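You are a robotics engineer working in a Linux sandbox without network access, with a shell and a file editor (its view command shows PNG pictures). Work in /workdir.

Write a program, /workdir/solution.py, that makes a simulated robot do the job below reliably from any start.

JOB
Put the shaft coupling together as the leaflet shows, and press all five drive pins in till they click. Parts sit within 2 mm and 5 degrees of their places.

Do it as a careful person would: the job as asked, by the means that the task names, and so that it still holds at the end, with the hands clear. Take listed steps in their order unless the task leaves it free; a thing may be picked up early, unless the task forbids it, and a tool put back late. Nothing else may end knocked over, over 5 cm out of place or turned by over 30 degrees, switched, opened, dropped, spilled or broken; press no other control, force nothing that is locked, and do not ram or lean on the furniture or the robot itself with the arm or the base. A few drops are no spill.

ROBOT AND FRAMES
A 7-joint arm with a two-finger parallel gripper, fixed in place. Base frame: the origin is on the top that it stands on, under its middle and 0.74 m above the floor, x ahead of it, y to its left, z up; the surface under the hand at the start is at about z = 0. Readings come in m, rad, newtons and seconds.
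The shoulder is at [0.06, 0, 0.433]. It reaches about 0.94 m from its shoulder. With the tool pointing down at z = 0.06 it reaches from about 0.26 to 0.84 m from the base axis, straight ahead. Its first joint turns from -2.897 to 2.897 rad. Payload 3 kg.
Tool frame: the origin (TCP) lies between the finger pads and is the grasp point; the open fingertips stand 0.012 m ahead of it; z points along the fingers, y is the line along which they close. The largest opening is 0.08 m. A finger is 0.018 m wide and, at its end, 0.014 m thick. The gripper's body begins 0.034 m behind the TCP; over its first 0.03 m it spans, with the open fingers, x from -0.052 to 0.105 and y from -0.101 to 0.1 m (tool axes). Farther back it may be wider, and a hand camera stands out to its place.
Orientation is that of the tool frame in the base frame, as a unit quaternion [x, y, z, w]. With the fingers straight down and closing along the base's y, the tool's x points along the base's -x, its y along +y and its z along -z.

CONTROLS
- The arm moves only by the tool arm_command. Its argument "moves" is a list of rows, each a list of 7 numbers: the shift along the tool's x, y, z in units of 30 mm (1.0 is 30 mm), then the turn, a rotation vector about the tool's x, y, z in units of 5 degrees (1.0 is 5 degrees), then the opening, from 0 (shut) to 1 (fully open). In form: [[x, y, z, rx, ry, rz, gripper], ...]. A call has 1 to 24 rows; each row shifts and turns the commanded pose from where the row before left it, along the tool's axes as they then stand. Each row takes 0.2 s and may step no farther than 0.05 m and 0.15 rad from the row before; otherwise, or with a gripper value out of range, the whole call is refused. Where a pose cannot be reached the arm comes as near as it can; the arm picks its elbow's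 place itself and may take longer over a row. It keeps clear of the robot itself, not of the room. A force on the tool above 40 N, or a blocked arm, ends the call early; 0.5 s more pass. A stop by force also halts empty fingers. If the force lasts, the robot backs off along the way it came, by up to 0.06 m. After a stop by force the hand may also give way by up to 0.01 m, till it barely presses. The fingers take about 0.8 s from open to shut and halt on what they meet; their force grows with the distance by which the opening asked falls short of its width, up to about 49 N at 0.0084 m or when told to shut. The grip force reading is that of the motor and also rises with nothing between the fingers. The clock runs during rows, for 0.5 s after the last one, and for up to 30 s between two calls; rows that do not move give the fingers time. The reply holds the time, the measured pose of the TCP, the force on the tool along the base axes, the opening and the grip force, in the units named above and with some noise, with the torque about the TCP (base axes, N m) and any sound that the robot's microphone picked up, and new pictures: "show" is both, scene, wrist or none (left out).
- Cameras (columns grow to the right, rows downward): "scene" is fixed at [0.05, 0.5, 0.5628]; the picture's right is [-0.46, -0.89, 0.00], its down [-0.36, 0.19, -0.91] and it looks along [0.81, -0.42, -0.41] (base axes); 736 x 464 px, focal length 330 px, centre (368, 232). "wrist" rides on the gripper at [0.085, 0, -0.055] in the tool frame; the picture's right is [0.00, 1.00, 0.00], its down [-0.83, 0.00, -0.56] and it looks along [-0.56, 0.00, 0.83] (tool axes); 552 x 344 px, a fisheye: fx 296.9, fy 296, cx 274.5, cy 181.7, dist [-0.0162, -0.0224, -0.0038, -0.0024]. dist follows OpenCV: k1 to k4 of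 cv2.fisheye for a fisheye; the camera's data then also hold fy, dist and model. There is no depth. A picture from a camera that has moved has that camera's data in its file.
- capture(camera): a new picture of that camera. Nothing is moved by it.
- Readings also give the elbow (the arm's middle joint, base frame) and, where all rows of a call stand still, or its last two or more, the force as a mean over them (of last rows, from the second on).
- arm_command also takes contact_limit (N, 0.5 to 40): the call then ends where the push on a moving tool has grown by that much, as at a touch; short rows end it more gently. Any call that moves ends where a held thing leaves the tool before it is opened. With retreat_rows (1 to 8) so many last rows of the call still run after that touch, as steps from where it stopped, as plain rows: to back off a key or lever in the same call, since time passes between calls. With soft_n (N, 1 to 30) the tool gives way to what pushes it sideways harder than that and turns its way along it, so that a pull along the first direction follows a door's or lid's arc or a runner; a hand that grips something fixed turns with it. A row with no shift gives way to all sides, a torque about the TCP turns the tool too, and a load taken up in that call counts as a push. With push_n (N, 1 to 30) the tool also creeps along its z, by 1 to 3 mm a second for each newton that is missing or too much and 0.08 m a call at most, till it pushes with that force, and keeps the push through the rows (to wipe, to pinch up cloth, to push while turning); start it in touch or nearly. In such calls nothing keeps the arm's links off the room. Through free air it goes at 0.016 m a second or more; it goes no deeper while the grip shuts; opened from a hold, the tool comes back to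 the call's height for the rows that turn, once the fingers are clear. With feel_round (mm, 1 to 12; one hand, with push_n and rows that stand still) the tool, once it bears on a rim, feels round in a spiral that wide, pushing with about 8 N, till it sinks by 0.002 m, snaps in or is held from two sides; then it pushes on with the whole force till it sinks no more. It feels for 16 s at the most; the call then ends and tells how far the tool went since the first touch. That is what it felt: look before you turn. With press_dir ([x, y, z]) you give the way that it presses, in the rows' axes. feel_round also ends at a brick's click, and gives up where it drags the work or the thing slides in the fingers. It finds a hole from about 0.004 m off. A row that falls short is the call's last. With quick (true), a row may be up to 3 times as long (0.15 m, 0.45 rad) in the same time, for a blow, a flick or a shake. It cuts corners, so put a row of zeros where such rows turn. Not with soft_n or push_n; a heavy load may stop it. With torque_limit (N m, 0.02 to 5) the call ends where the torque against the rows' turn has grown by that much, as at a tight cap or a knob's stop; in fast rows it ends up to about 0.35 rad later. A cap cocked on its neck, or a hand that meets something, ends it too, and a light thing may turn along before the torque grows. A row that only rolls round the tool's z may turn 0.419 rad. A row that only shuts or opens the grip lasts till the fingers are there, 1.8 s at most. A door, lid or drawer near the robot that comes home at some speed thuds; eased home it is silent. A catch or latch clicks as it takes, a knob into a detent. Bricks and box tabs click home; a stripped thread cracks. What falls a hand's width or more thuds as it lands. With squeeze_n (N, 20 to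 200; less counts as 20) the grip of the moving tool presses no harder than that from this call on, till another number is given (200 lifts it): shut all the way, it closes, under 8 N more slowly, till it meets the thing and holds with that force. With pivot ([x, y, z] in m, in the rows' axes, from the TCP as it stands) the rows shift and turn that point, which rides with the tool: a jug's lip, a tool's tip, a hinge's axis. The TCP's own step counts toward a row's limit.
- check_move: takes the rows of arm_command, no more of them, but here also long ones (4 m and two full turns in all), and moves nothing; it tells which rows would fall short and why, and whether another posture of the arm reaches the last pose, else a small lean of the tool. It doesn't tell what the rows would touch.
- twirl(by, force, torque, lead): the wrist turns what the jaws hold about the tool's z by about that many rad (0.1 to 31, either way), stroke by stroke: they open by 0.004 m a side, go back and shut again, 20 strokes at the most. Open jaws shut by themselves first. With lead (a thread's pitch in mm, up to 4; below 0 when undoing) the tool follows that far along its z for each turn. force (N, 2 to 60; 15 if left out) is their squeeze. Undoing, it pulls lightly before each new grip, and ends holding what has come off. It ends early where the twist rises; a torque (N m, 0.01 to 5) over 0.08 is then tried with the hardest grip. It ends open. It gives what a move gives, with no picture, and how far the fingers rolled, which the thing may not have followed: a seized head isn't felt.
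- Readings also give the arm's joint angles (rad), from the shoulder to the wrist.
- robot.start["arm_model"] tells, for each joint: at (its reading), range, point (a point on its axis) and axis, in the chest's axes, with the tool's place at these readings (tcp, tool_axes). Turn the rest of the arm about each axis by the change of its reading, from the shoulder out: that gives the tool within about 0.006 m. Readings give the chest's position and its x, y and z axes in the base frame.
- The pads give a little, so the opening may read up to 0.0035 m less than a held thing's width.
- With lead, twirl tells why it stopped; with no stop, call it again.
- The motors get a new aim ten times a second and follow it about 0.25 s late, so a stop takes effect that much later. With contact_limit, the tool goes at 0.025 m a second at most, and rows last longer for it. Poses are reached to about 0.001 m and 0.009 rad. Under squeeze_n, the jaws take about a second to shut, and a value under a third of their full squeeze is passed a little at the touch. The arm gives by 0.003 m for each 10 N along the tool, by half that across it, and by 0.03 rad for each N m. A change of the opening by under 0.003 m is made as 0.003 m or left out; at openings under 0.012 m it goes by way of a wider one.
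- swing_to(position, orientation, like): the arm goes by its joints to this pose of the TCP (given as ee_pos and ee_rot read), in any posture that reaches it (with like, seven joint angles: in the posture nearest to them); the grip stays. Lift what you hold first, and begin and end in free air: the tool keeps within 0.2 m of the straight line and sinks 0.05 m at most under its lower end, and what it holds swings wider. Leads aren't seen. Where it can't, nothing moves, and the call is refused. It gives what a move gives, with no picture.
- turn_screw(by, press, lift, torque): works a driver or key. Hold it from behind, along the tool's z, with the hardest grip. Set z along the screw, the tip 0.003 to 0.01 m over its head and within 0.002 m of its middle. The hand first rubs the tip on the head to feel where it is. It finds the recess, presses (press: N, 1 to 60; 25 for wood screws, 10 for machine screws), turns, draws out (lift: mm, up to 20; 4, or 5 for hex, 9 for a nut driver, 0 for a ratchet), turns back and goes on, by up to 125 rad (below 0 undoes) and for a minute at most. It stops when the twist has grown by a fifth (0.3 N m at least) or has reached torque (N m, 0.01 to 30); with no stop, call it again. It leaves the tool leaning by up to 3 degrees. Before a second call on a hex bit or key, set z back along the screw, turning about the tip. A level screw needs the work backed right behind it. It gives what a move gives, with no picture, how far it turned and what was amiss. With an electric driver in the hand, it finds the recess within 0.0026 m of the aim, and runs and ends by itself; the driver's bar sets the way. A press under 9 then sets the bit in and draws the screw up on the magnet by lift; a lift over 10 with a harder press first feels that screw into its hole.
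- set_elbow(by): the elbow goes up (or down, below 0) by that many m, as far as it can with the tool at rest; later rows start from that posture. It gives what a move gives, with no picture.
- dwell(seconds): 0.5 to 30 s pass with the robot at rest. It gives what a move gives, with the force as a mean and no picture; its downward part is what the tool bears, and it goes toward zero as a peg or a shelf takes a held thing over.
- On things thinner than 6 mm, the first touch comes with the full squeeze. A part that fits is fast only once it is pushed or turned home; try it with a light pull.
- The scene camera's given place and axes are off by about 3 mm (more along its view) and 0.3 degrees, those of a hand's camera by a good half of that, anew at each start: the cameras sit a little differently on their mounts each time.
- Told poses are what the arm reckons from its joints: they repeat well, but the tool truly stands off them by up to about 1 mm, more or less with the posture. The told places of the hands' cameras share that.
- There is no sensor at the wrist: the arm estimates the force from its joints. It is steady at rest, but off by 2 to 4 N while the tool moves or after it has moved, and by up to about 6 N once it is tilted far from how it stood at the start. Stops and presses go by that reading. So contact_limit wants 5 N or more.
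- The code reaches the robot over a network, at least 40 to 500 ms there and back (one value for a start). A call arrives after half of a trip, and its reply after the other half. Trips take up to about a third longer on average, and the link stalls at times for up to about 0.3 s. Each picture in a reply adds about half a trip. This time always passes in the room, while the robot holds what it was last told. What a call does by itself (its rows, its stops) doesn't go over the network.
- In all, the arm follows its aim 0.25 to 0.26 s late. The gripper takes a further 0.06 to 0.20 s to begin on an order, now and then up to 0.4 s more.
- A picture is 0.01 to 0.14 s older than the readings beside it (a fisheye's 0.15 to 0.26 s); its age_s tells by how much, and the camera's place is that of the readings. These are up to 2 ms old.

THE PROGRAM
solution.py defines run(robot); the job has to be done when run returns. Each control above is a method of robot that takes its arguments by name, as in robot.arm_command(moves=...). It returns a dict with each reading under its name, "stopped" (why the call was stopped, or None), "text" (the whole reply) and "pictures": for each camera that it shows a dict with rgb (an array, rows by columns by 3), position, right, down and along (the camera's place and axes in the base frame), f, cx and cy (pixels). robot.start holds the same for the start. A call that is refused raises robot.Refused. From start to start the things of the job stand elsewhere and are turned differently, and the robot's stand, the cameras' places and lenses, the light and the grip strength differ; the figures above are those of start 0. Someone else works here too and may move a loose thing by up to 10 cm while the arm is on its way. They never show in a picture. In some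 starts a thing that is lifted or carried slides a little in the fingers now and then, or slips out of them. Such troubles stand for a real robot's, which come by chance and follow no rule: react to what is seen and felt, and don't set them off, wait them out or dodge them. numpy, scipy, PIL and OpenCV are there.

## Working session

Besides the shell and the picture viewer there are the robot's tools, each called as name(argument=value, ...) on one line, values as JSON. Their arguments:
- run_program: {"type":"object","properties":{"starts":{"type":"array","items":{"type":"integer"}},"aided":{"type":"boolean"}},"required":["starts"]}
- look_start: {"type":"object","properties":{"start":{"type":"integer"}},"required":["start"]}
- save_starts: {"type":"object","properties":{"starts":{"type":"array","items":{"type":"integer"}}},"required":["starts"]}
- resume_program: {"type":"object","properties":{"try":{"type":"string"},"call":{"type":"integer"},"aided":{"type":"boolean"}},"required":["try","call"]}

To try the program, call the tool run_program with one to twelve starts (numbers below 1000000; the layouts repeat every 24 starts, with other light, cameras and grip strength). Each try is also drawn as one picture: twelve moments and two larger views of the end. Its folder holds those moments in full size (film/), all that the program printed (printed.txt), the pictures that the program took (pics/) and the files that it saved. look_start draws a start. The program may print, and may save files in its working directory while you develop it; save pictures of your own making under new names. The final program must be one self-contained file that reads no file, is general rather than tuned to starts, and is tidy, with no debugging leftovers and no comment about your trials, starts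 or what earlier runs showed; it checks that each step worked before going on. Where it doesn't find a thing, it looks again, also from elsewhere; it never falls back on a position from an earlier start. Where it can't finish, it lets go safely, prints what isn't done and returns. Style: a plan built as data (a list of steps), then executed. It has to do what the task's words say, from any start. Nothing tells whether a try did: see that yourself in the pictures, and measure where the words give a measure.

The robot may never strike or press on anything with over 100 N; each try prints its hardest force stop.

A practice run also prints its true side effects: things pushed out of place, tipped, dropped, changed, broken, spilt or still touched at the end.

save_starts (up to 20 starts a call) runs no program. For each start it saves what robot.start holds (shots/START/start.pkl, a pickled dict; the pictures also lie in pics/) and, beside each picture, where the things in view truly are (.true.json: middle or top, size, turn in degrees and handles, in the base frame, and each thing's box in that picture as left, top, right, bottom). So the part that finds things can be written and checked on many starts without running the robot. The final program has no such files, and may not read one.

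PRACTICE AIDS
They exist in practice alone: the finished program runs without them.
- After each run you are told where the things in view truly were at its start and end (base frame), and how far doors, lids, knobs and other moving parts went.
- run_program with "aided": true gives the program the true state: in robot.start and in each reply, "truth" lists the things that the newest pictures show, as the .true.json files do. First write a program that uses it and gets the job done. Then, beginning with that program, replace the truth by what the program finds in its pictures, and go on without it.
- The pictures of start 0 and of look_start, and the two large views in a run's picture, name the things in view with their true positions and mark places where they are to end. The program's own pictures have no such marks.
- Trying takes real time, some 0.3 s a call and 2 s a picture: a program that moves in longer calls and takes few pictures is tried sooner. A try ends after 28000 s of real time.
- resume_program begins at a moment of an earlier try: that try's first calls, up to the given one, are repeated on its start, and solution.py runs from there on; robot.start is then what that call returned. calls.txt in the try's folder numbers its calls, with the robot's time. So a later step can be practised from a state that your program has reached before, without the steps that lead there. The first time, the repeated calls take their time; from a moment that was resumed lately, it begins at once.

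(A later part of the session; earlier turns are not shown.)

run_program(starts=[200,201,202,203,204,205,206,207,208,209,210,211], aided=true)

```text
start 200: the program ran to its end; ended at 1249 s after 705 calls; force stops 0; side effects: none; picture: runs/056_start200/film.png
truly, at the start (base frame, m): steel coupling half middle [0.201, 0.47, 0.023], turned -35.0 degrees; centring plug middle [0.343, 0.221, 0.02], turned 69.0 degrees; alloy coupling half middle [0.219, 0.12, 0.019], turned 148.0 degrees; buffer bush middle [0.458, 0.66, 0.01], turned -29.0 degrees; buffer bush middle [0.436, 0.565, 0.01], turned 42.0 degrees; buffer bush middle [0.307, 0.641, 0.01], turned -96.0 degrees; buffer bush middle [0.342, 0.398, 0.01], turned -71.0 degrees; buffer bush middle [0.488, 0.566, 0.01], turned -110.0 degrees; drive pin middle [0.21, 0.356, 0.008], turned -75.0 degrees; drive pin middle [0.379, 0.581, 0.008], turned 159.0 degrees; drive pin middle [0.427, 0.462, 0.008], turned 28.0 degrees; drive pin middle [0.499, 0.262, 0.008], turned 72.0 degrees; drive pin middle [0.384, 0.024, 0.008], turned -43.0 degrees
truly, at the end (base frame, m): steel coupling half middle [0.201, 0.47, 0.023], turned -35.0 degrees; centring plug middle [0.201, 0.47, 0.048], turned 105.0 degrees; alloy coupling half middle [0.201, 0.47, 0.069], turned -35.0 degrees; drive pin middle [0.188, 0.508, 0.052], turned -158.0 degrees; drive pin middle [0.161, 0.469, 0.052], turned -168.0 degrees; drive pin middle [0.189, 0.432, 0.052], turned -118.0 degrees; drive pin middle [0.233, 0.494, 0.052], turned 25.0 degrees; drive pin middle [0.234, 0.447, 0.052], turned 158.0 degrees; pin block middle [0.43, 0.21, 0.013], turned -90.0 degrees
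put bush 5 into a pocket: dropped on purpose
put the alloy half on, keyway over keyway: dropped on purpose
put the alloy half on, keyway over keyway: dropped on purpose
set pin 1 into its hole: dropped on purpose
set pin 3 into its hole: the arm was stopped: the held thing left the tool; the commanded pose is now the measured one
The coupling is assembled and all five pins are pressed home.

start 201: the program ran to its end; ended at 1255 s after 775 calls; force stops 0; side effects: none; picture: runs/056_start201/film.png
truly, at the start (base frame, m): steel coupling half middle [0.474, 0.268, 0.023], turned 86.0 degrees; centring plug middle [0.605, 0.179, 0.02], turned -47.0 degrees; alloy coupling half middle [0.868, 0.127, 0.019], turned -114.0 degrees; buffer bush middle [0.411, 0.377, 0.01], turned -46.0 degrees; buffer bush middle [0.209, 0.212, 0.01], turned 22.0 degrees; buffer bush middle [0.305, -0.018, 0.01], turned 77.0 degrees; buffer bush middle [0.213, 0.335, 0.01], turned -97.0 degrees; buffer bush middle [0.277, 0.133, 0.01], turned -153.0 degrees; drive pin middle [0.488, 0.131, 0.008], turned -140.0 degrees; drive pin middle [0.723, 0.188, 0.008], turned -38.0 degrees; drive pin middle [0.627, 0.384, 0.008], turned 84.0 degrees; drive pin middle [0.621, 0.305, 0.008], turned -70.0 degrees; drive pin middle [0.747, 0.267, 0.008], turned 47.0 degrees; shaft coupling leaflet middle [0.469, 0.517, 0.133], turned -1.0 degrees; paint marker middle [0.052, 0.539, 0.007], turned -25.0 degrees
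truly, at the end (base frame, m): steel coupling half middle [0.474, 0.267, 0.023], turned 85.0 degrees; centring plug middle [0.474, 0.267, 0.048], turned -31.0 degrees; alloy coupling half middle [0.474, 0.267, 0.069], turned 85.0 degrees; drive pin middle [0.477, 0.307, 0.052], turned 68.0 degrees; drive pin middle [0.437, 0.283, 0.052], turned -180.0 degrees; drive pin middle [0.513, 0.277, 0.052], turned -54.0 degrees; drive pin middle [0.495, 0.233, 0.052], turned -58.0 degrees; drive pin middle [0.448, 0.237, 0.052], turned -105.0 degrees; shaft coupling leaflet middle [0.469, 0.517, 0.133], turned -1.0 degrees; pin block middle [0.762, 0.345, 0.013], turned 4.0 degrees
put bush 5 into a pocket: the arm was stopped: the held thing left the tool; the commanded pose is now the measured one
put the alloy half on, keyway over keyway: the arm was stopped: stopped in row 3: the held thing left the tool; the commanded pose is now the measured one
put the alloy half on, keyway over keyway: dropped on purpose
set pin 2 into its hole: dropped on purpose
set pin 3 into its hole: dropped on purpose
set pin 5 into its hole: dropped on purpose
The coupling is assembled and all five pins are pressed home.

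start 202: the program ran to its end; ended at 1660 s after 815 calls; force stops 1, the hardest at 40 N; side effects: pc pin4 was dropped, not set down; pc pin2 was dropped, not set down; pc pin3 was dropped, not set down; picture: runs/056_start202/film.png
truly, at the start (base frame, m): steel coupling half middle [0.254, 0.378, 0.023], turned -98.0 degrees; centring plug middle [0.095, 0.382, 0.02], turned -109.0 degrees; alloy coupling half middle [0.243, 0.077, 0.019], turned -9.0 degrees; buffer bush middle [0.393, 0.715, 0.01], turned -163.0 degrees; buffer bush middle [0.318, 0.612, 0.01], turned -132.0 degrees; buffer bush middle [0.283, 0.727, 0.01], turned 85.0 degrees; buffer bush middle [0.163, 0.655, 0.01], turned -84.0 degrees; buffer bush middle [0.054, 0.597, 0.01], turned 144.0 degrees; drive pin middle [0.395, 0.556, 0.008], turned -74.0 degrees; drive pin middle [0.456, 0.326, 0.008], turned -29.0 degrees; drive pin middle [0.473, 0.184, 0.008], turned -102.0 degrees; drive pin middle [0.414, 0.377, 0.008], turned 167.0 degrees; drive pin middle [0.437, 0.077, 0.008], turned -10.0 degrees; rust guard aerosol can middle [0.62, -0.1, 0.095], turned -110.0 degrees; pin block middle [0.38, 0.21, 0.013], turned -90.0 degrees
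truly, at the end (base frame, m): steel coupling half middle [0.254, 0.378, 0.023], turned -99.0 degrees; centring plug middle [0.254, 0.379, 0.048], turned -134.0 degrees; alloy coupling half middle [0.254, 0.379, 0.069], turned -99.0 degrees; drive pin middle [0.214, 0.373, 0.052], turned 171.0 degrees; drive pin middle [0.236, 0.414, 0.052], turned 74.0 degrees; drive pin middle [0.247, 0.339, 0.052], turned 67.0 degrees; drive pin middle [0.283, 0.407, 0.052], turned -135.0 degrees; drive pin middle [0.29, 0.36, 0.052], turned -156.0 degrees; pin block middle [0.38, 0.21, 0.013], turned -90.0 degrees; shaft coupling leaflet middle [0.582, 0.45, 0.133], turned -89.0 degrees
put bush 1 into a pocket: dropped on purpose
set pin 2 into its hole: dropped on purpose
set pin 2 into its hole: dropped on purpose
set pin 2 into its hole: dropped on purpose
set pin 2 into its hole: dropped on purpose
set pin 2 into its hole: the arm was stopped: stopped in row 3: the held thing left the tool; the commanded pose is now the measured one
The coupling is assembled and all five pins are pressed home.

start 203: the program ran to its end; ended at 955 s after 578 calls; force stops 0; side effects: none; picture: runs/056_start203/film.png
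truly, at the start (base frame, m): steel coupling half middle [0.179, 0.431, 0.023], turned 89.0 degrees; centring plug middle [0.316, 0.288, 0.02], turned -56.0 degrees; alloy coupling half middle [0.232, 0.115, 0.019], turned 38.0 degrees; buffer bush middle [0.31, 0.459, 0.01], turned -143.0 degrees; buffer bush middle [0.365, 0.374, 0.01], turned -75.0 degrees; buffer bush middle [0.295, 0.61, 0.01], turned -106.0 degrees; buffer bush middle [0.4, 0.27, 0.01], turned 174.0 degrees; buffer bush middle [0.185, 0.653, 0.01], turned -139.0 degrees; drive pin middle [0.419, 0.452, 0.008], turned 150.0 degrees; drive pin middle [0.349, -0.083, 0.008], turned -19.0 degrees; drive pin middle [0.137, 0.272, 0.008], turned -177.0 degrees; drive pin middle [0.446, 0.356, 0.008], turned 34.0 degrees; drive pin middle [0.47, -0.056, 0.008], turned 54.0 degrees; shaft coupling leaflet middle [0.579, 0.3, 0.133], turned -90.0 degrees; pin block middle [0.38, 0.051, 0.013], turned -81.0 degrees
truly, at the end (base frame, m): steel coupling half middle [0.179, 0.431, 0.023], turned 88.0 degrees; centring plug middle [0.179, 0.431, 0.048], turned -161.0 degrees; alloy coupling half middle [0.179, 0.431, 0.069], turned 88.0 degrees; drive pin middle [0.142, 0.445, 0.052], turned 126.0 degrees; drive pin middle [0.218, 0.441, 0.052], turned 9.0 degrees; drive pin middle [0.181, 0.471, 0.052], turned 12.0 degrees; drive pin middle [0.155, 0.399, 0.052], turned 70.0 degrees; drive pin middle [0.201, 0.397, 0.052], turned -45.0 degrees; shaft coupling leaflet middle [0.579, 0.3, 0.133], turned -90.0 degrees
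put bush 2 into a pocket: dropped on purpose
put bush 3 into a pocket: dropped on purpose
put the plug into the bore: dropped on purpose
The coupling is assembled and all five pins are pressed home.

start 204: the program ran to its end; ended at 1116 s after 654 calls; force stops 0; side effects: none; picture: runs/056_start204/film.png
truly, at the start (base frame, m): steel coupling half middle [0.278, 0.483, 0.023], turned 12.0 degrees; centring plug middle [0.152, 0.491, 0.02], turned -176.0 degrees; alloy coupling half middle [0.192, 0.232, 0.019], turned -87.0 degrees; buffer bush middle [0.343, 0.696, 0.01], turned -62.0 degrees; buffer bush middle [0.449, 0.495, 0.01], turned 64.0 degrees; buffer bush middle [0.214, 0.743, 0.01], turned -86.0 degrees; buffer bush middle [0.438, 0.546, 0.01], turned 29.0 degrees; buffer bush middle [0.414, 0.412, 0.01], turned -37.0 degrees; drive pin middle [0.505, 0.401, 0.008], turned 17.0 degrees; drive pin middle [0.222, 0.318, 0.008], turned -164.0 degrees; drive pin middle [0.5, 0.11, 0.008], turned 167.0 degrees; drive pin middle [0.472, 0.166, 0.008], turned -4.0 degrees; drive pin middle [0.379, 0.121, 0.008], turned 135.0 degrees
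truly, at the end (base frame, m): steel coupling half middle [0.278, 0.483, 0.023], turned 13.0 degrees; centring plug middle [0.278, 0.483, 0.048], turned 166.0 degrees; alloy coupling half middle [0.278, 0.483, 0.069], turned 13.0 degrees; drive pin middle [0.252, 0.453, 0.052], turned -126.0 degrees; drive pin middle [0.242, 0.498, 0.052], turned 86.0 degrees; drive pin middle [0.317, 0.491, 0.052], turned 101.0 degrees; drive pin middle [0.299, 0.448, 0.052], turned -35.0 degrees; drive pin middle [0.282, 0.522, 0.052], turned 85.0 degrees; pin block middle [0.414, 0.216, 0.013], turned -83.0 degrees; shaft coupling leaflet middle [0.634, 0.432, 0.133], turned -91.0 degrees
put bush 1 into a pocket: dropped on purpose
set pin 1 into its hole: dropped on purpose
set pin 1 into its hole: dropped on purpose
set pin 3 into its hole: dropped on purpose
The coupling is assembled and all five pins are pressed home.

start 205: the program ran to its end; ended at 2127 s after 1102 calls; force stops 0; side effects: none; picture: runs/056_start205/film.png
truly, at the start (base frame, m): steel coupling half middle [0.154, 0.718, 0.023], turned 86.0 degrees; centring plug middle [0.214, 0.574, 0.02], turned 143.0 degrees; alloy coupling half middle [0.218, 0.235, 0.019], turned 58.0 degrees; buffer bush middle [0.153, 0.561, 0.01], turned -2.0 degrees; buffer bush middle [0.303, 0.629, 0.01], turned 17.0 degrees; buffer bush middle [0.247, 0.802, 0.01], turned 90.0 degrees; buffer bush middle [0.269, 0.503, 0.01], turned -104.0 degrees; buffer bush middle [0.368, 0.42, 0.01], turned 96.0 degrees; drive pin middle [0.13, 0.488, 0.008], turned 40.0 degrees; drive pin middle [0.358, 0.048, 0.008], turned 14.0 degrees; drive pin middle [0.435, 0.116, 0.008], turned 163.0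 degrees; drive pin middle [0.478, 0.184, 0.008], turned -14.0 degrees; drive pin middle [0.333, 0.35, 0.008], turned 38.0 degrees
truly, at the end (base frame, m): steel coupling half middle [0.154, 0.718, 0.023], turned 84.0 degrees; centring plug middle [0.154, 0.719, 0.048], turned -81.0 degrees; alloy coupling half middle [0.154, 0.718, 0.069], turned 84.0 degrees; buffer bush middle [0.193, 0.727, 0.04], turned 33.0 degrees; drive pin middle [0.158, 0.758, 0.052], turned -57.0 degrees; drive pin middle [0.117, 0.734, 0.052], turned 174.0 degrees; drive pin middle [0.174, 0.684, 0.052], turned -35.0 degrees; drive pin middle [0.224, 0.842, 0.008], turned 8.0 degrees; drive pin middle [0.127, 0.688, 0.052], turned -106.0 degrees; paint marker middle [0.589, 0.898, 0.007], turned -115.0 degrees
put bush 1 into a pocket: dropped on purpose
put bush 3 into a pocket: dropped on purpose
put the plug into the bore: dropped on purpose
put the plug into the bore: dropped on purpose
put the plug into the bore: dropped on purpose
set pin 1 into its hole: dropped on purpose
set pin 3 into its hole: dropped on purpose
set pin 5 into its hole: dropped on purpose
set pin 5 into its hole: dropped on purpose
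set pin 5 into its hole: no way to get hold of the pin
set pin 5 into its hole: no way to get hold of the pin
set pin 5 into its hole: no way to get hold of the pin
set pin 5 into its hole: no way to get hold of the pin
set pin 5 into its hole: no way to get hold of the pin
set pin 5 into its hole: no way to get hold of the pin
set pin 5 into its hole: no way to get hold of the pin
Not done: set pin 5 into its hole; press pin 5 till it clicks; move clear

start 206: the program ran to its end; ended at 835 s after 445 calls; force stops 0; side effects: pc upper is still touched; picture: runs/056_start206/film.png
truly, at the start (base frame, m): steel coupling half middle [0.39, 0.175, 0.023], turned -17.0 degrees; centring plug middle [0.597, 0.041, 0.02], turned 139.0 degrees; alloy coupling half middle [0.311, -0.125, 0.019], turned -47.0 degrees; buffer bush middle [0.738, 0.273, 0.01], turned -54.0 degrees; buffer bush middle [0.524, 0.01, 0.01], turned 157.0 degrees; buffer bush middle [0.719, 0.131, 0.01], turned 68.0 degrees; buffer bush middle [0.834, 0.319, 0.01], turned 90.0 degrees; buffer bush middle [0.557, 0.252, 0.01], turned -116.0 degrees; drive pin middle [0.565, 0.12, 0.008], turned -45.0 degrees; drive pin middle [0.69, -0.007, 0.008], turned -26.0 degrees; drive pin middle [0.45, -0.043, 0.008], turned -61.0 degrees; drive pin middle [0.431, -0.3, 0.008], turned -78.0 degrees; drive pin middle [0.29, -0.002, 0.008], turned -153.0 degrees; pin block middle [0.417, -0.191, 0.013], turned -135.0 degrees; shaft coupling leaflet middle [0.711, -0.168, 0.133], turned -136.0 degrees
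truly, at the end (base frame, m): steel coupling half middle [0.39, 0.175, 0.023], turned -17.0 degrees; centring plug middle [0.39, 0.176, 0.048], turned 153.0 degrees; alloy coupling half middle [0.466, 0.144, 0.12], turned -16.0 degrees; buffer bush middle [0.391, 0.136, 0.04], turned 104.0 degrees; buffer bush middle [0.428, 0.164, 0.04], turned -180.0 degrees; buffer bush middle [0.366, 0.207, 0.04], turned 91.0 degrees; buffer bush middle [0.352, 0.162, 0.04], turned -77.0 degrees; buffer bush middle [0.413, 0.208, 0.04], turned -115.0 degrees; drive pin middle [0.567, 0.122, 0.008], turned 20.0 degrees; drive pin middle [0.69, -0.007, 0.008], turned -26.0 degrees; drive pin middle [0.455, -0.047, 0.008], turned -44.0 degrees; drive pin middle [0.431, -0.3, 0.008], turned -78.0 degrees; drive pin middle [0.29, -0.002, 0.008], turned -153.0 degrees; pin block middle [0.417, -0.191, 0.013], turned -135.0 degrees; shaft coupling leaflet middle [0.711, -0.168, 0.133], turned -136.0 degrees
put bush 4 into a pocket: dropped on purpose
put the plug into the bore: dropped on purpose
put the plug into the bore: the plug isn't between the fingers
put the plug into the bore: dropped on purpose
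put the alloy half on, keyway over keyway: dropped on purpose
put the alloy half on, keyway over keyway: dropped on purpose
put the alloy half on, keyway over keyway: arm_command was refused: 1.086915809690716 is not a number from 0 to 1
put the alloy half on, keyway over keyway: arm_command was refused: 1.086915809690716 is not a number from 0 to 1
put the alloy half on, keyway over keyway: arm_command was refused: 1.086915809690716 is not a number from 0 to 1
put the alloy half on, keyway over keyway: arm_command was refused: 1.086915809690716 is not a number from 0 to 1
put the alloy half on, keyway over keyway: arm_command was refused: 1.086915809690716 is not a number from 0 to 1
put the alloy half on, keyway over keyway: arm_command was refused: 1.086915809690716 is not a number from 0 to 1
put the alloy half on, keyway over keyway: arm_command was refused: 1.086915809690716 is not a number from 0 to 1
Not done: put the alloy half on, keyway over keyway; set pin 1 into its hole; press pin 1 till it clicks; set pin 2 into its hole; press pin 2 till it clicks; set pin 3 into its hole; press pin 3 till it clicks; set pin 4 into its hole; press pin 4 till it clicks; set pin 5 into its hole; press pin 5 till it clicks; move clear

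start 207: the program ran to its end; ended at 1498 s after 807 calls; force stops 0; side effects: none; picture: runs/056_start207/film.png
truly, at the start (base frame, m): steel coupling half middle [0.238, 0.268, 0.023], turned 34.0 degrees; centring plug middle [0.434, 0.321, 0.02], turned -85.0 degrees; alloy coupling half middle [0.305, 0.071, 0.019], turned -102.0 degrees; buffer bush middle [0.295, 0.673, 0.01], turned 136.0 degrees; buffer bush middle [0.33, 0.507, 0.01], turned 5.0 degrees; buffer bush middle [0.341, 0.442, 0.01], turned 153.0 degrees; buffer bush middle [0.5, 0.62, 0.01], turned 26.0 degrees; buffer bush middle [0.413, 0.395, 0.01], turned -1.0 degrees; drive pin middle [0.46, 0.247, 0.008], turned -84.0 degrees; drive pin middle [0.485, 0.143, 0.008], turned -167.0 degrees; drive pin middle [0.393, 0.261, 0.008], turned 131.0 degrees; drive pin middle [0.53, -0.072, 0.008], turned -78.0 degrees; drive pin middle [0.394, -0.132, 0.008], turned -26.0 degrees
truly, at the end (base frame, m): steel coupling half middle [0.238, 0.268, 0.023], turned 34.0 degrees; centring plug middle [0.238, 0.268, 0.048], turned -45.0 degrees; alloy coupling half middle [0.238, 0.268, 0.069], turned 34.0 degrees; drive pin middle [0.198, 0.27, 0.052], turned 3.0 degrees; drive pin middle [0.271, 0.291, 0.052], turned 32.0 degrees; drive pin middle [0.227, 0.307, 0.052], turned 146.0 degrees; drive pin middle [0.224, 0.231, 0.052], turned 52.0 degrees; drive pin middle [0.269, 0.244, 0.052], turned -2.0 degrees; pin block middle [0.43, 0.06, 0.013], turned -90.0 degrees; shaft coupling leaflet middle [0.628, 0.343, 0.133], turned -89.0 degrees
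put bush 1 into a pocket: dropped on purpose
put bush 1 into a pocket: dropped on purpose
put the plug into the bore: dropped on purpose
put the plug into the bore: dropped on purpose
set pin 1 into its hole: the arm was stopped: the held thing left the tool; the commanded pose is now the measured one
set pin 4 into its hole: the arm was stopped: stopped in row 3: the held thing left the tool; the commanded pose is now the measured one
The coupling is assembled and all five pins are pressed home.

start 208: the program ran to its end; ended at 1901 s after 1059 calls; force stops 0; side effects: none; picture: runs/056_start208/film.png
truly, at the start (base frame, m): steel coupling half middle [0.434, 0.06, 0.023], turned -49.0 degrees; centring plug middle [0.646, 0.05, 0.02], turned 140.0 degrees; alloy coupling half middle [0.266, -0.112, 0.019], turned 138.0 degrees; buffer bush middle [0.458, -0.072, 0.01], turned 45.0 degrees; buffer bush middle [0.791, 0.156, 0.01], turned 60.0 degrees; buffer bush middle [0.554, 0.093, 0.01], turned -151.0 degrees; buffer bush middle [0.574, 0.329, 0.01], turned -134.0 degrees; buffer bush middle [0.692, 0.267, 0.01], turned 67.0 degrees; drive pin middle [0.516, -0.176, 0.008], turned -7.0 degrees; drive pin middle [0.506, 0.139, 0.008], turned 124.0 degrees; drive pin middle [0.373, -0.072, 0.008], turned -6.0 degrees; drive pin middle [0.535, -0.111, 0.008], turned -92.0 degrees; drive pin middle [0.332, 0.019, 0.008], turned 0.0 degrees; pin block middle [0.383, -0.241, 0.013], turned -138.0 degrees; shaft coupling leaflet middle [0.677, -0.212, 0.133], turned -136.0 degrees
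truly, at the end (base frame, m): steel coupling half middle [0.433, 0.06, 0.023], turned -48.0 degrees; centring plug middle [0.433, 0.06, 0.048], turned 128.0 degrees; alloy coupling half middle [0.433, 0.06, 0.069], turned -48.0 degrees; drive pin middle [0.429, 0.1, 0.052], turned -50.0 degrees; drive pin middle [0.394, 0.068, 0.052], turned 153.0 degrees; drive pin middle [0.46, 0.03, 0.052], turned 163.0 degrees; drive pin middle [0.413, 0.025, 0.052], turned 145.0 degrees; drive pin middle [0.47, 0.076, 0.052], turned 33.0 degrees; shaft coupling leaflet middle [0.677, -0.212, 0.133], turned -136.0 degrees; pin block middle [0.383, -0.241, 0.013], turned -138.0 degrees
put the plug into the bore: dropped on purpose
put the alloy half on, keyway over keyway: the arm was stopped: the held thing left the tool; the commanded pose is now the measured one
set pin 1 into its hole: dropped on purpose
set pin 3 into its hole: dropped on purpose
set pin 3 into its hole: dropped on purpose
set pin 3 into its hole: the arm was stopped: stopped in row 1: the held thing left the tool; the commanded pose is now the measured one
set pin 3 into its hole: dropped on purpose
set pin 4 into its hole: dropped on purpose
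set pin 5 into its hole: the arm was stopped: stopped in row 2: the held thing left the tool; the commanded pose is now the measured one
set pin 5 into its hole: dropped on purpose
set pin 5 into its hole: no way to take a pin to its place
set pin 5 into its hole: the pin isn't where it was
The coupling is assembled and all five pins are pressed home.

start 209: the program ran to its end; ended at 927 s after 508 calls; force stops 0; side effects: none; picture: runs/056_start209/film.png
truly, at the start (base frame, m): steel coupling half middle [0.399, 0.384, 0.023], turned 9.0 degrees; centring plug middle [0.167, 0.331, 0.02], turned 13.0 degrees; alloy coupling half middle [0.246, 0.131, 0.019], turned 99.0 degrees; buffer bush middle [0.303, 0.643, 0.01], turned -86.0 degrees; buffer bush middle [0.403, 0.725, 0.01], turned 109.0 degrees; buffer bush middle [0.2, 0.488, 0.01], turned 124.0 degrees; buffer bush middle [0.446, 0.536, 0.01], turned -82.0 degrees; buffer bush middle [0.266, 0.366, 0.01], turned 24.0 degrees; drive pin middle [0.337, 0.01, 0.008], turned -92.0 degrees; drive pin middle [0.39, -0.017, 0.008], turned -92.0 degrees; drive pin middle [0.507, 0.004, 0.008], turned -64.0 degrees; drive pin middle [0.315, 0.25, 0.008], turned -166.0 degrees; drive pin middle [0.497, 0.134, 0.008], turned -37.0 degrees; shaft coupling leaflet middle [0.614, 0.506, 0.133], turned -86.0 degrees; pin block middle [0.43, 0.16, 0.013], turned -90.0 degrees
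truly, at the end (base frame, m): steel coupling half middle [0.399, 0.384, 0.023], turned 8.0 degrees; centring plug middle [0.399, 0.384, 0.048], turned 0.0 degrees; alloy coupling half middle [0.559, 0.296, 0.019], turned 22.0 degrees; buffer bush middle [0.406, 0.423, 0.04], turned -108.0 degrees; buffer bush middle [0.37, 0.356, 0.04], turned -82.0 degrees; buffer bush middle [0.363, 0.402, 0.04], turned 102.0 degrees; buffer bush middle [0.439, 0.39, 0.04], turned -44.0 degrees; buffer bush middle [0.417, 0.348, 0.04], turned 1.0 degrees; drive pin middle [0.337, 0.01, 0.008], turned -92.0 degrees; drive pin middle [0.39, -0.017, 0.008], turned -92.0 degrees; drive pin middle [0.507, 0.004, 0.008], turned -64.0 degrees; drive pin middle [0.315, 0.25, 0.008], turned -166.0 degrees; drive pin middle [0.497, 0.134, 0.008], turned -37.0 degrees; pin block middle [0.43, 0.16, 0.013], turned -90.0 degrees; shaft coupling leaflet middle [0.659, 0.517, 0.133], turned -74.0 degrees
put the alloy half on, keyway over keyway: dropped on purpose
put the alloy half on, keyway over keyway: the alloy isn't between the fingers
put the alloy half on, keyway over keyway: the alloy isn't between the fingers
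put the alloy half on, keyway over keyway: the alloy isn't between the fingers
put the alloy half on, keyway over keyway: the alloy isn't between the fingers
put the alloy half on, keyway over keyway: the alloy isn't between the fingers
put the alloy half on, keyway over keyway: the alloy isn't between the fingers
put the alloy half on, keyway over keyway: the keyway of the alloy half doesn't show clearly
put the alloy half on, keyway over keyway: the alloy isn't between the fingers
Not done: put the alloy half on, keyway over keyway; set pin 1 into its hole; press pin 1 till it clicks; set pin 2 into its hole; press pin 2 till it clicks; set pin 3 into its hole; press pin 3 till it clicks; set pin 4 into its hole; press pin 4 till it clicks; set pin 5 into its hole; press pin 5 till it clicks; move clear

start 210: the program ran to its end; ended at 1175 s after 607 calls; force stops 1, the hardest at 40 N; side effects: none; picture: runs/056_start210/film.png
truly, at the start (base frame, m): steel coupling half middle [0.226, 0.292, 0.023], turned 138.0 degrees; centring plug middle [0.346, 0.44, 0.02], turned -89.0 degrees; alloy coupling half middle [0.3, -0.064, 0.019], turned 21.0 degrees; buffer bush middle [0.287, 0.457, 0.01], turned 31.0 degrees; buffer bush middle [0.26, 0.589, 0.01], turned 23.0 degrees; buffer bush middle [0.41, 0.619, 0.01], turned 37.0 degrees; buffer bush middle [0.261, 0.661, 0.01], turned -81.0 degrees; buffer bush middle [0.377, 0.72, 0.01], turned 168.0 degrees; drive pin middle [0.459, 0.441, 0.008], turned -120.0 degrees; drive pin middle [0.372, 0.205, 0.008], turned -5.0 degrees; drive pin middle [0.303, 0.07, 0.008], turned 140.0 degrees; drive pin middle [0.473, 0.276, 0.008], turned 5.0 degrees; drive pin middle [0.457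, -0.053, 0.008], turned -19.0 degrees
truly, at the end (base frame, m): steel coupling half middle [0.226, 0.292, 0.023], turned 138.0 degrees; centring plug middle [0.225, 0.292, 0.048], turned -100.0 degrees; alloy coupling half middle [0.226, 0.292, 0.069], turned 138.0 degrees; drive pin middle [0.191, 0.272, 0.052], turned 27.0 degrees; drive pin middle [0.265, 0.288, 0.052], turned 42.0 degrees; drive pin middle [0.196, 0.319, 0.052], turned 121.0 degrees; drive pin middle [0.242, 0.329, 0.052], turned 70.0 degrees; drive pin middle [0.234, 0.253, 0.052], turned -21.0 degrees; pin block middle [0.446, 0.13, 0.013], turned -87.0 degrees; shaft coupling leaflet middle [0.613, 0.317, 0.133], turned -89.0 degrees
put bush 4 into a pocket: dropped on purpose
set pin 1 into its hole: dropped on purpose
set pin 4 into its hole: dropped on purpose
The coupling is assembled and all five pins are pressed home.

start 211: the program ran to its end; ended at 2496 s after 1310 calls; force stops 0; side effects: none; picture: runs/056_start211/film.png
truly, at the start (base frame, m): steel coupling half middle [0.725, 0.28, 0.023], turned 47.0 degrees; centring plug middle [0.406, 0.105, 0.02], turned -139.0 degrees; alloy coupling half middle [0.291, -0.133, 0.019], turned -25.0 degrees; buffer bush middle [0.602, 0.258, 0.01], turned 95.0 degrees; buffer bush middle [0.626, 0.456, 0.01], turned -9.0 degrees; buffer bush middle [0.669, 0.186, 0.01], turned 172.0 degrees; buffer bush middle [0.582, 0.048, 0.01], turned 98.0 degrees; buffer bush middle [0.846, 0.249, 0.01], turned 16.0 degrees; drive pin middle [0.814, 0.147, 0.008], turned 136.0 degrees; drive pin middle [0.619, -0.011, 0.008], turned -98.0 degrees; drive pin middle [0.552, -0.133, 0.008], turned -152.0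 degrees; drive pin middle [0.631, 0.114, 0.008], turned 4.0 degrees; drive pin middle [0.465, 0.012, 0.008], turned 123.0 degrees; pin block middle [0.488, -0.12, 0.013], turned -135.0 degrees; shaft coupling leaflet middle [0.802, -0.079, 0.133], turned -134.0 degrees
truly, at the end (base frame, m): steel coupling half middle [0.81, 0.329, 0.023], turned 60.0 degrees; centring plug middle [0.81, 0.329, 0.048], turned 35.0 degrees; alloy coupling half middle [0.81, 0.329, 0.069], turned 60.0 degrees; drive pin middle [0.806, 0.326, 0.086], turned -78.0 degrees; drive pin middle [0.85, 0.321, 0.052], turned -87.0 degrees; drive pin middle [0.774, 0.313, 0.052], turned 144.0 degrees; drive pin middle [0.83, 0.364, 0.052], turned -102.0 degrees; drive pin middle [0.784, 0.359, 0.052], turned -109.0 degrees; paint marker middle [1.122, 0.219, 0.007], turned -160.0 degrees
put the plug into the bore: dropped on purpose
put the plug into the bore: the arm was stopped: the held thing left the tool; the commanded pose is now the measured one
put the plug into the bore: the plug doesn't go in
set pin 2 into its hole: dropped on purpose
set pin 3 into its hole: the arm was stopped: stopped in row 4: the held thing left the tool; the commanded pose is now the measured one
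set pin 3 into its hole: dropped on purpose
set pin 3 into its hole: dropped on purpose
set pin 4 into its hole: dropped on purpose
set pin 5 into its hole: the pin isn't where it was
set pin 5 into its hole: the pin isn't where it was
set pin 5 into its hole: the pin isn't where it was
set pin 5 into its hole: the pin isn't where it was
set pin 5 into its hole: the pin isn't where it was
set pin 5 into its hole: the pin isn't where it was
set pin 5 into its hole: the pin isn't where it was
set pin 5 into its hole: the pin isn't where it was
set pin 5 into its hole: the pin isn't where it was
Not done: set pin 5 into its hole; press pin 5 till it clicks; move clear
```

```bash
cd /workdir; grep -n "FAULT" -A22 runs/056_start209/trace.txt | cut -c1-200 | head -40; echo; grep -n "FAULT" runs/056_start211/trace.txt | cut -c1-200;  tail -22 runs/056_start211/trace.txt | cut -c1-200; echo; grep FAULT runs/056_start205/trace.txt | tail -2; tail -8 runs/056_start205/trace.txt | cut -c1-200
```

```text
90:[274] FAULT alloy [0.42 0.36 0.21] from coupling 0.031
91-[276]     arm_command   ['heard: thud'] F [-1.4, 2.1, -1.1] at [420.7 362.9 208.6]
92-[307] map 4s steel(0.399,0.385) alloy(0.555,0.295) block(0.429,0.160) pinL(0.390,-0.017) pinL(0.315,0.250) pinL(0.337,0.010) pinL(0.507,0.005) pinL(0.496,0.135) posts 24 leaflet True
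93-[320]   fit_level steel v40 sup 0.85 d [ 0.17 -0.36  0.18] r [-0. -0.  0.] TRUE-ERR [-0.21  0.9   0.28] yaw 0.1 
94-[320]   fit_level steel v40 sup 0.85 d [ 0.01 -0.05  0.03] r [-0.   -0.    0.02] TRUE-ERR [-0.2   0.85  0.31] yaw 0.2 
95-[320]   stock alloy []
96-[320] map 4s steel(0.399,0.385) alloy(0.555,0.295) block(0.429,0.160) pinL(0.390,-0.017) pinL(0.315,0.250) pinL(0.337,0.010) pinL(0.507,0.005) pinL(0.496,0.135) posts 24 leaflet True
97-[320]   ON TOP alloy [0.55 0.29 0.05]
98-[320]   ON TOP alloy [0.55 0.29 0.05]
99-[333]   fit_level alloy v42 sup 0.29 d [ 4.15  2.28 -2.28] r [-2.17  6.    0.11] TRUE-ERR [ 0.02  1.05 26.4 ] yaw -113.3 
100-[333]   fit_level alloy v42 sup 0.60 d [ 0.11 -0.27  0.06] r [ 0.32  0.17 -0.03] TRUE-ERR [ 0.13  0.77 26.46] yaw -143.8 
101-[333] PLAN w46 alloy at [559.13 296.77  45.46] -> steel0 cost 0.1 (0.0,0.0) tilts 0,0 q [ 0.54  0.6  -0.    2.07 -0.    0.48  0.01] [ 0.85  0.41  0.    2.34  0.    0.39 -0.69] 0.2s
102-[336]   fit_level alloy v43 sup 0.62 d [ 0.67 -0.01 -0.69] r [ 0.24 -0.17 -0.09] TRUE-ERR [ 0.8   0.76 25.77] yaw -71.9 
103-[336]   fit_level alloy v43 sup 0.62 d [ 0.67 -0.01 -0.69] r [ 0.24 -0.17 -0.09] TRUE-ERR [ 0.8   0.76 25.77] yaw -71.9 
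104-[336]   fit_level alloy v43 sup 0.62 d [ 0.67 -0.01 -0.69] r [ 0.25 -0.16 -0.09] TRUE-ERR [ 0.8   0.76 25.77] yaw -71.9 
105-[336]   fit_level alloy v43 sup 0.62 d [ 0.67 -0.01 -0.69] r [ 0.25 -0.16 -0.09] TRUE-ERR [ 0.8   0.76 25.77] yaw -71.9 
106-[336]   fit_level alloy v43 sup 0.62 d [ 0.66 -0.02 -3.  ] r [-0.   -0.01 -0.09] TRUE-ERR [ 0.79  0.76 25.79] yaw -71.9 
107-[343] !! SETBACK in pick the alloy isn't between the fingers
108-[348]    vias 1 0.2s
109-[375] map 5s steel(0.399,0.385) alloy(0.558,0.296) block(0.429,0.160) pinL(0.390,-0.016) pinL(0.337,0.010) pinL(0.315,0.250) pinL(0.506,0.005) pinL(0.495,0.135) posts 14 leaflet True
110-[402] map 8s steel(0.399,0.385) alloy(0.556,0.294) block(0.429,0.160) pinL(0.390,-0.016) pinL(0.337,0.010) pinL(0.315,0.250) pinL(0.506,0.005) pinL(0.495,0.135) posts 14 leaflet True
111-[420]   fit_level steel v58 sup 0.93 d [-0.03 -0.01 -0.27] r [-0. -0. -0.] TRUE-ERR [-0.23  0.84  0.05] yaw 0.2 
112-[420]   fit_level steel v58 sup 0.86 d [ 0.    0.01 -0.06] r [-0.  -0.  -0.5] TRUE-ERR [-0.23  0.85 -0.01] yaw -0.5 

79:[259] FAULT plug [0.71 0.28 0.13] from coupling 0.014
211:[853] FAULT pin [0.73 0.28 0.19] from coupling 0.008
280:[1200] FAULT pin [0.58 0.17 0.1 ] from coupling 0.176
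296:[1298] FAULT pin [0.68 0.34 0.21] from coupling 0.076
349:[1524] FAULT pin [0.64 0.24 0.12] from coupling 0.089
[2410]   stock pin []
[2410] map 3s steel(0.810,0.328) block(0.487,-0.120) posts 21 leaflet True
[2410]   ON TOP pin [0.82 0.33 0.07]
[2410]   ON TOP pin [0.82 0.33 0.07]
[2418]   fit_level pin v300 sup 0.00 d [0. 0. 0.] r [0. 0. 0.] TRUE-ERR [ 10.59   6.46 -16.11] 
[2418]   fit_level pin v300 sup 0.00 d [0. 0. 0.] r [0. 0. 0.] TRUE-ERR [ 10.59   6.46 -16.11] 
[2418]   fit_level pin v300 sup 0.05 d [ 1.51  2.07 -0.34] r [ 0.18 -0.17 -0.05] TRUE-ERR [ 12.1    8.53 -16.45] 
[2418]   ANY REST pin v300 sup 0.49 [809.47 337.32  84.16] [ 0.01  0.06 -1.  ]
[2420]    vias 1 0.1s
[2452] map 1s steel(0.810,0.328) block(0.487,-0.120) posts 15 leaflet True
[2470] map 2s steel(0.810,0.328) block(0.487,-0.120) posts 24 leaflet True
[2483]   fit_level alloy v314 sup 0.88 d [ 0.04  0.07 -0.08] r [ 0. -0. -0.] TRUE-ERR [ 0.3  -0.44  0.11] yaw -0.2 
[2483]   fit_level alloy v314 sup 0.87 d [ 0.01  0.   -0.01] r [ 0.   -0.   -0.09] TRUE-ERR [ 0.31 -0.44  0.1 ] yaw -0.3 
[2483]   stock pin []
[2483] map 2s steel(0.810,0.329) block(0.487,-0.120) posts 24 leaflet True
[2483]   ON TOP pin [0.82 0.33 0.07]
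[2483]   ON TOP pin [0.82 0.33 0.07]
[2492]   fit_level pin v315 sup 0.00 d [0. 0. 0.] r [0. 0. 0.] TRUE-ERR [ 10.28   5.1  -16.19] 
[2492]   fit_level pin v315 sup 0.00 d [0. 0. 0.] r [0. 0. 0.] TRUE-ERR [ 10.28   5.1  -16.19] 
[2492]   fit_level pin v315 sup 0.00 d [0. 0. 0.] r [0. 0. 0.] TRUE-ERR [ 10.28   5.1  -16.19] 
[2492]   ANY REST pin v315 sup 0.47 [816.25 322.15  84.02] [ 0.05 -0.03 -1.  ]
[2495] END cpu 287 real 2237

[1388] FAULT pin [0.19 0.66 0.13] from coupling 0.068
[1522] FAULT pin [0.22 0.72 0.29] from coupling 0.068
[2091]   fit_level alloy v242 sup 0.93 d [-0.02 -0.04  0.03] r [0. 0. 0.] TRUE-ERR [0.01 0.27 0.3 ] yaw -0.2 
[2091]   fit_level alloy v242 sup 0.93 d [ 0.   -0.01  0.  ] r [0.   0.   0.54] TRUE-ERR [0.01 0.26 0.3 ] yaw -0.1 
[2091]   stock pin []
[2091] map 2s steel(0.154,0.718) block(0.381,0.208) pinL(0.225,0.841) posts 11 leaflet True
[2110]   fit_level pin v243 sup 0.98 d [-0.07 -0.34 -0.05] r [ 0.    0.   -1.87] TRUE-ERR [-0.07 -0.47 -0.24] 
[2110]   fit_level pin v243 sup 0.98 d [-0.68  0.58 -0.04] r [0.   0.   0.74] TRUE-ERR [-0.06 -0.48 -0.24] 
[2110]   fit_level pin v243 sup 0.62 d [-0.75  0.39  0.02] r [-0.   -0.    5.91] TRUE-ERR [-0.75  0.26 -0.18] 
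[2127] END cpu 370 real 1966
```

```bash
cd /workdir; python - <<'EOF'
import cv2,glob,numpy as np
ims=[]
for r in ('209','211','205'):
    im=cv2.imread(f'runs/056_start{r}/film.png'); ims.append(im[600:])
cv2.imwrite('/tmp/a.png',np.vstack(ims))
EOF
```

```text
(no output)
```

View /tmp/a.png

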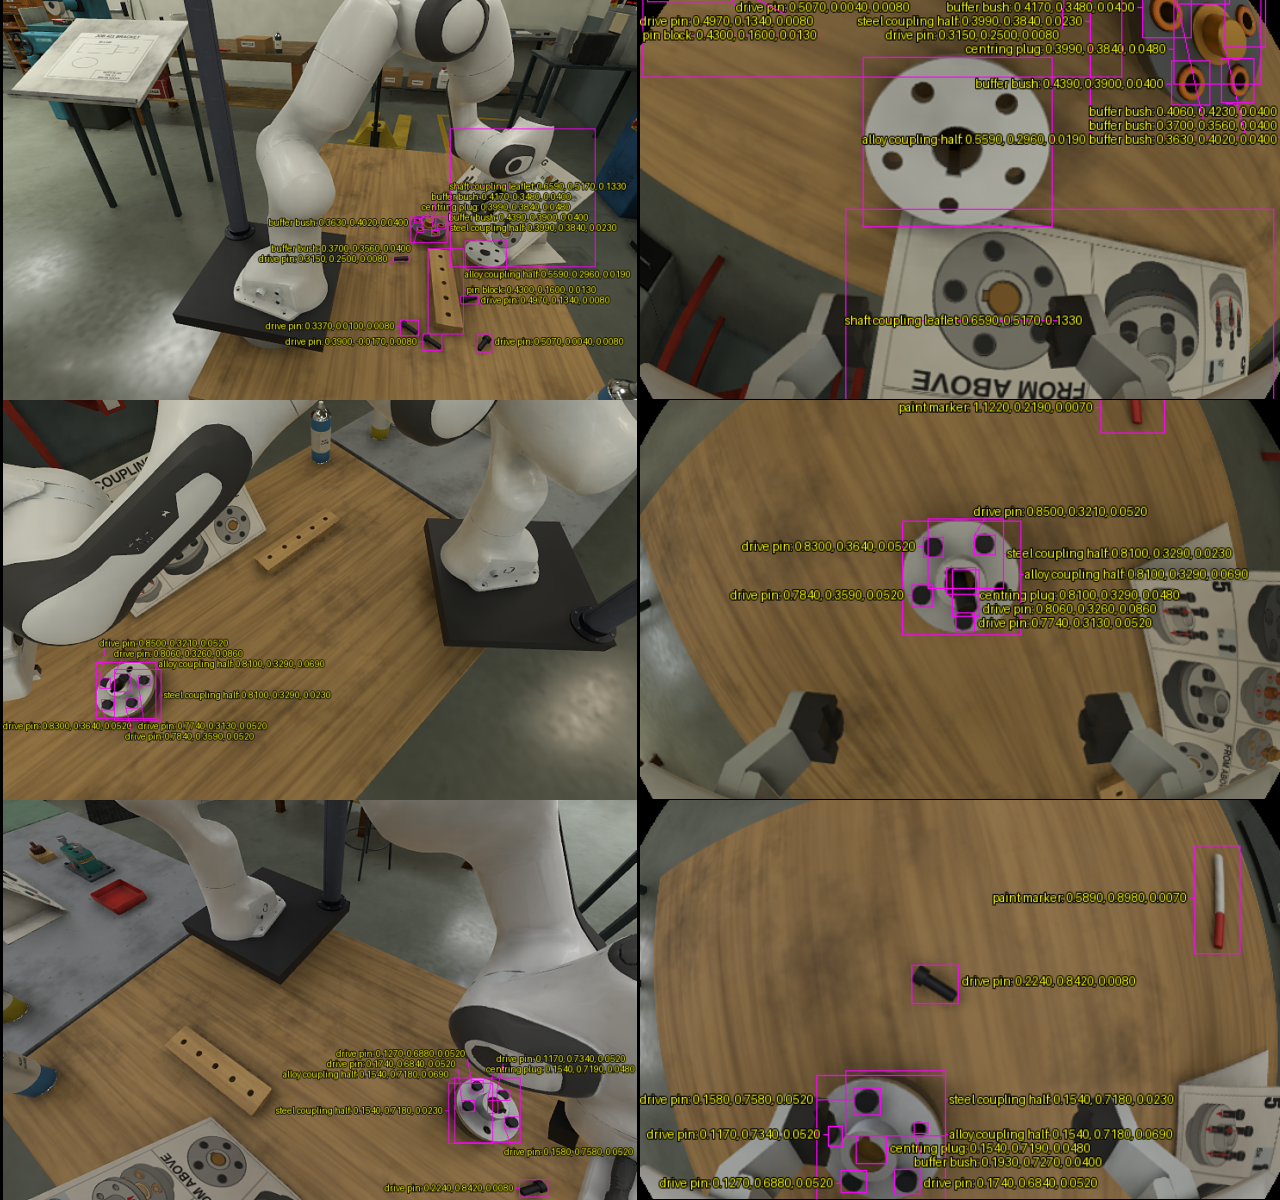

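```bash
cd /workdir; grep -h "FAULT\|thud\|SETBACK\|DRAG\|SHOVE\|PLAN w.* pin\|STEP 1[0-9]" runs/056_start202/trace.txt | cut -c1-130; echo; for s in 200 201 204 205 208 210 211; do echo $s $(grep -h "FAULT\|thud" runs/056_start$s/trace.txt | awk '{if($2=="FAULT") printf "%s z%s ", $3,$6; else printf "THUD "}'); done
```

```text
[89] FAULT bush [0.15 0.55 0.1 ] from coupling 0.196
[453] STEP 10 set pin 1 into its hole
[453] PLAN w18 pin at [394.75 556.56   7.8 ] -> alloy4 cost 3.6 (1.0,1.3) tilts 35,-49 q [ 1.18  1.31 -0.    0.87 -0.38  1.46 -0.5
[496] STEP 11 press pin 1 till it clicks
[530] STEP 12 set pin 2 into its hole
[530] PLAN w18 pin at [414.48 377.87   7.8 ] -> bench cost 1.8 (1.0,0.0) tilts -0,-0 q [0.79 0.67 0.   2.21 0.   0.26 0.79] [1.46 
[567] PLAN w18 pin at [105.32 518.02   7.8 ] -> alloy0 cost 2.3 (0.1,1.5) tilts 45,-39 q [ 1.27  0.97 -0.01  1.59  0.53  1.26  0.3
[573] PLAN w18 pin at [104.96 518.81   7.85] -> alloy0 cost 2.3 (0.1,1.5) tilts 45,-39 q [ 1.31  1.04 -0.01  1.44  0.38  1.39  0.3
[594] FAULT pin [0.33 0.41 0.2 ] from coupling 0.087
[596]     arm_command   ['heard: thud'] F [1.1, 0.3, 1.2] at [333.8 412.3 200.5]
[684] PLAN w12 pin at [471.97 185.21   7.8 ] -> bench cost 0.7 (0.3,0.0) tilts -0,-0 q [0.43 0.56 0.   2.5  0.   0.08 0.22] [0.18 
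[722] PLAN w18 pin at [572.1  90.3   7.8] -> alloy0 cost 2.3 (0.1,1.5) tilts 45,-39 q [ 0.14  1.15 -0.01  1.22  0.1   1.56  0.08] 
[757] FAULT pin [0.27 0.28 0.15] from coupling 0.098
[759]     arm_command   ['heard: thud'] F [1.8, -1.8, 1.3] at [268.5 282.2 153.2]
[818] PLAN w12 pin at [435.49  78.4    7.8 ] -> bench cost 1.2 (0.8,0.0) tilts -0,-0 q [ 0.17  0.52  0.    2.66  0.   -0.03 -1.73]
[853] PLAN w18 pin at [453.92 -69.46   7.8 ] -> alloy0 cost 2.4 (0.5,1.5) tilts 45,-39 q [ 0.1   0.57  0.03  2.55 -1.95  0.8  -0.0
[880] FAULT pin [0.26 0.3  0.22] from coupling 0.074
[882]     arm_command   ['heard: thud'] F [1.1, -0.7, 2.0] at [255.3 304.7 219.6]
[940] PLAN w18 pin at [288.76 178.57   7.8 ] -> alloy0 cost 4.0 (1.3,1.7) tilts 35,-49 q [ 0.87  0.52  0.04  2.56 -0.86  0.66 -0.0
[980] FAULT pin [0.39 0.22 0.22] from coupling 0.213
[982]     arm_command   ['heard: thud'] F [1.9, -0.5, 1.2] at [393.5 217.7 218.9]
[1068] PLAN w18 pin at [456.86 326.9    7.8 ] -> bench cost 1.9 (1.0,0.0) tilts 0,0 q [0.69 0.63 0.   2.31 0.   0.2  0.3 ] [1.51 0
[1096] !! SETBACK in pick the arm was stopped: stopped in row 3: the held thing left the tool; the commanded pose is now the measu
[1176] PLAN w18 pin at [358.97 325.57  33.8 ] -> bench cost 1.2 (1.1,0.0) tilts -0,-0 q [ 0.8   0.47  0.    2.54  0.    0.12 -1.11
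[1220] PLAN w18 pin at [ 60.  520.    7.8] -> alloy0 cost 2.7 (0.4,1.5) tilts 45,-39 q [ 1.37  0.7  -0.03  2.2   1.62  0.76  0.34]
[1227] PLAN w18 pin at [ 61.62 524.21   7.89] -> alloy0 cost 2.5 (0.3,1.5) tilts 45,-39 q [ 1.36  0.71 -0.03  2.17  1.56  0.78  0.
[1272] STEP 13 press pin 2 till it clicks
[1310] STEP 14 set pin 3 into its hole
[1310] PLAN w18 pin at [460.02 324.99   7.8 ] -> bench cost 2.0 (1.2,0.0) tilts -0,-0 q [0.69 0.63 0.   2.31 0.   0.2  0.37] [1.51
[1345] PLAN w18 pin at [105.32 518.02   7.8 ] -> alloy3 cost 1.5 (0.4,0.6) tilts 45,-39 q [ 1.68  0.69  0.03  2.23 -1.74  0.74 -0.
[1351] PLAN w18 pin at [107.1  513.94   7.86] -> alloy3 cost 1.4 (0.3,0.6) tilts 45,-39 q [ 1.69  0.71  0.04  2.18 -1.52  0.79 -0.
[1388] STEP 15 press pin 3 till it clicks
[1423] STEP 16 set pin 4 into its hole
[1423] PLAN w18 pin at [252.16 292.79   7.8 ] -> bench cost 2.8 (1.9,0.0) tilts -15,-15 q [ 1.14  0.5  -0.08  2.56  2.39  0.22 -2.
[1464] PLAN w18 pin at [ 60.  400.    7.8] -> alloy1 cost 0.7 (0.0,0.2) tilts 45,-39 q [ 1.57  0.84  0.    1.85 -0.    1.23 -0.  ]
[1508] STEP 17 press pin 4 till it clicks
[1540] STEP 18 set pin 5 into its hole
[1540] PLAN w43 pin at [326.54 380.95   7.8 ] -> bench cost 3.2 (1.6,0.1) tilts 30,30 q [ 0.83  0.69 -0.02  2.12  0.63  0.78  0.38
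[1576] PLAN w18 pin at [ 60.  520.    7.8] -> alloy2 cost 1.1 (0.5,0.0) tilts 45,-39 q [ 1.37  0.7  -0.03  2.2   1.62  0.76  0.34]
[1620] STEP 19 press pin 5 till it clicks

200 bush z0.1 alloy z0.14] alloy z0.16] pin z0.18]
201 alloy z0.14] pin z0.09] pin z0.1 pin z0.14] THUD
204 bush z0.12] pin z0.09] pin z0.24] THUD pin z0.17] THUD
205 bush z0.09] bush z0.11] plug z0.1] plug z0.11] plug z0.16] pin z0.2 pin z0.21] THUD pin z0.13] THUD pin z0.29] THUD
208 plug z0.12] THUD pin z0.18] THUD pin z-0.12 pin z0.19] THUD pin z0.12] pin z0.2 THUD pin z0.2 THUD
210 bush z0.17] THUD pin z0.22] THUD pin z0.11]
211 plug z0.13] pin z0.19] pin z0.1 pin z0.21] THUD pin z0.12]
```

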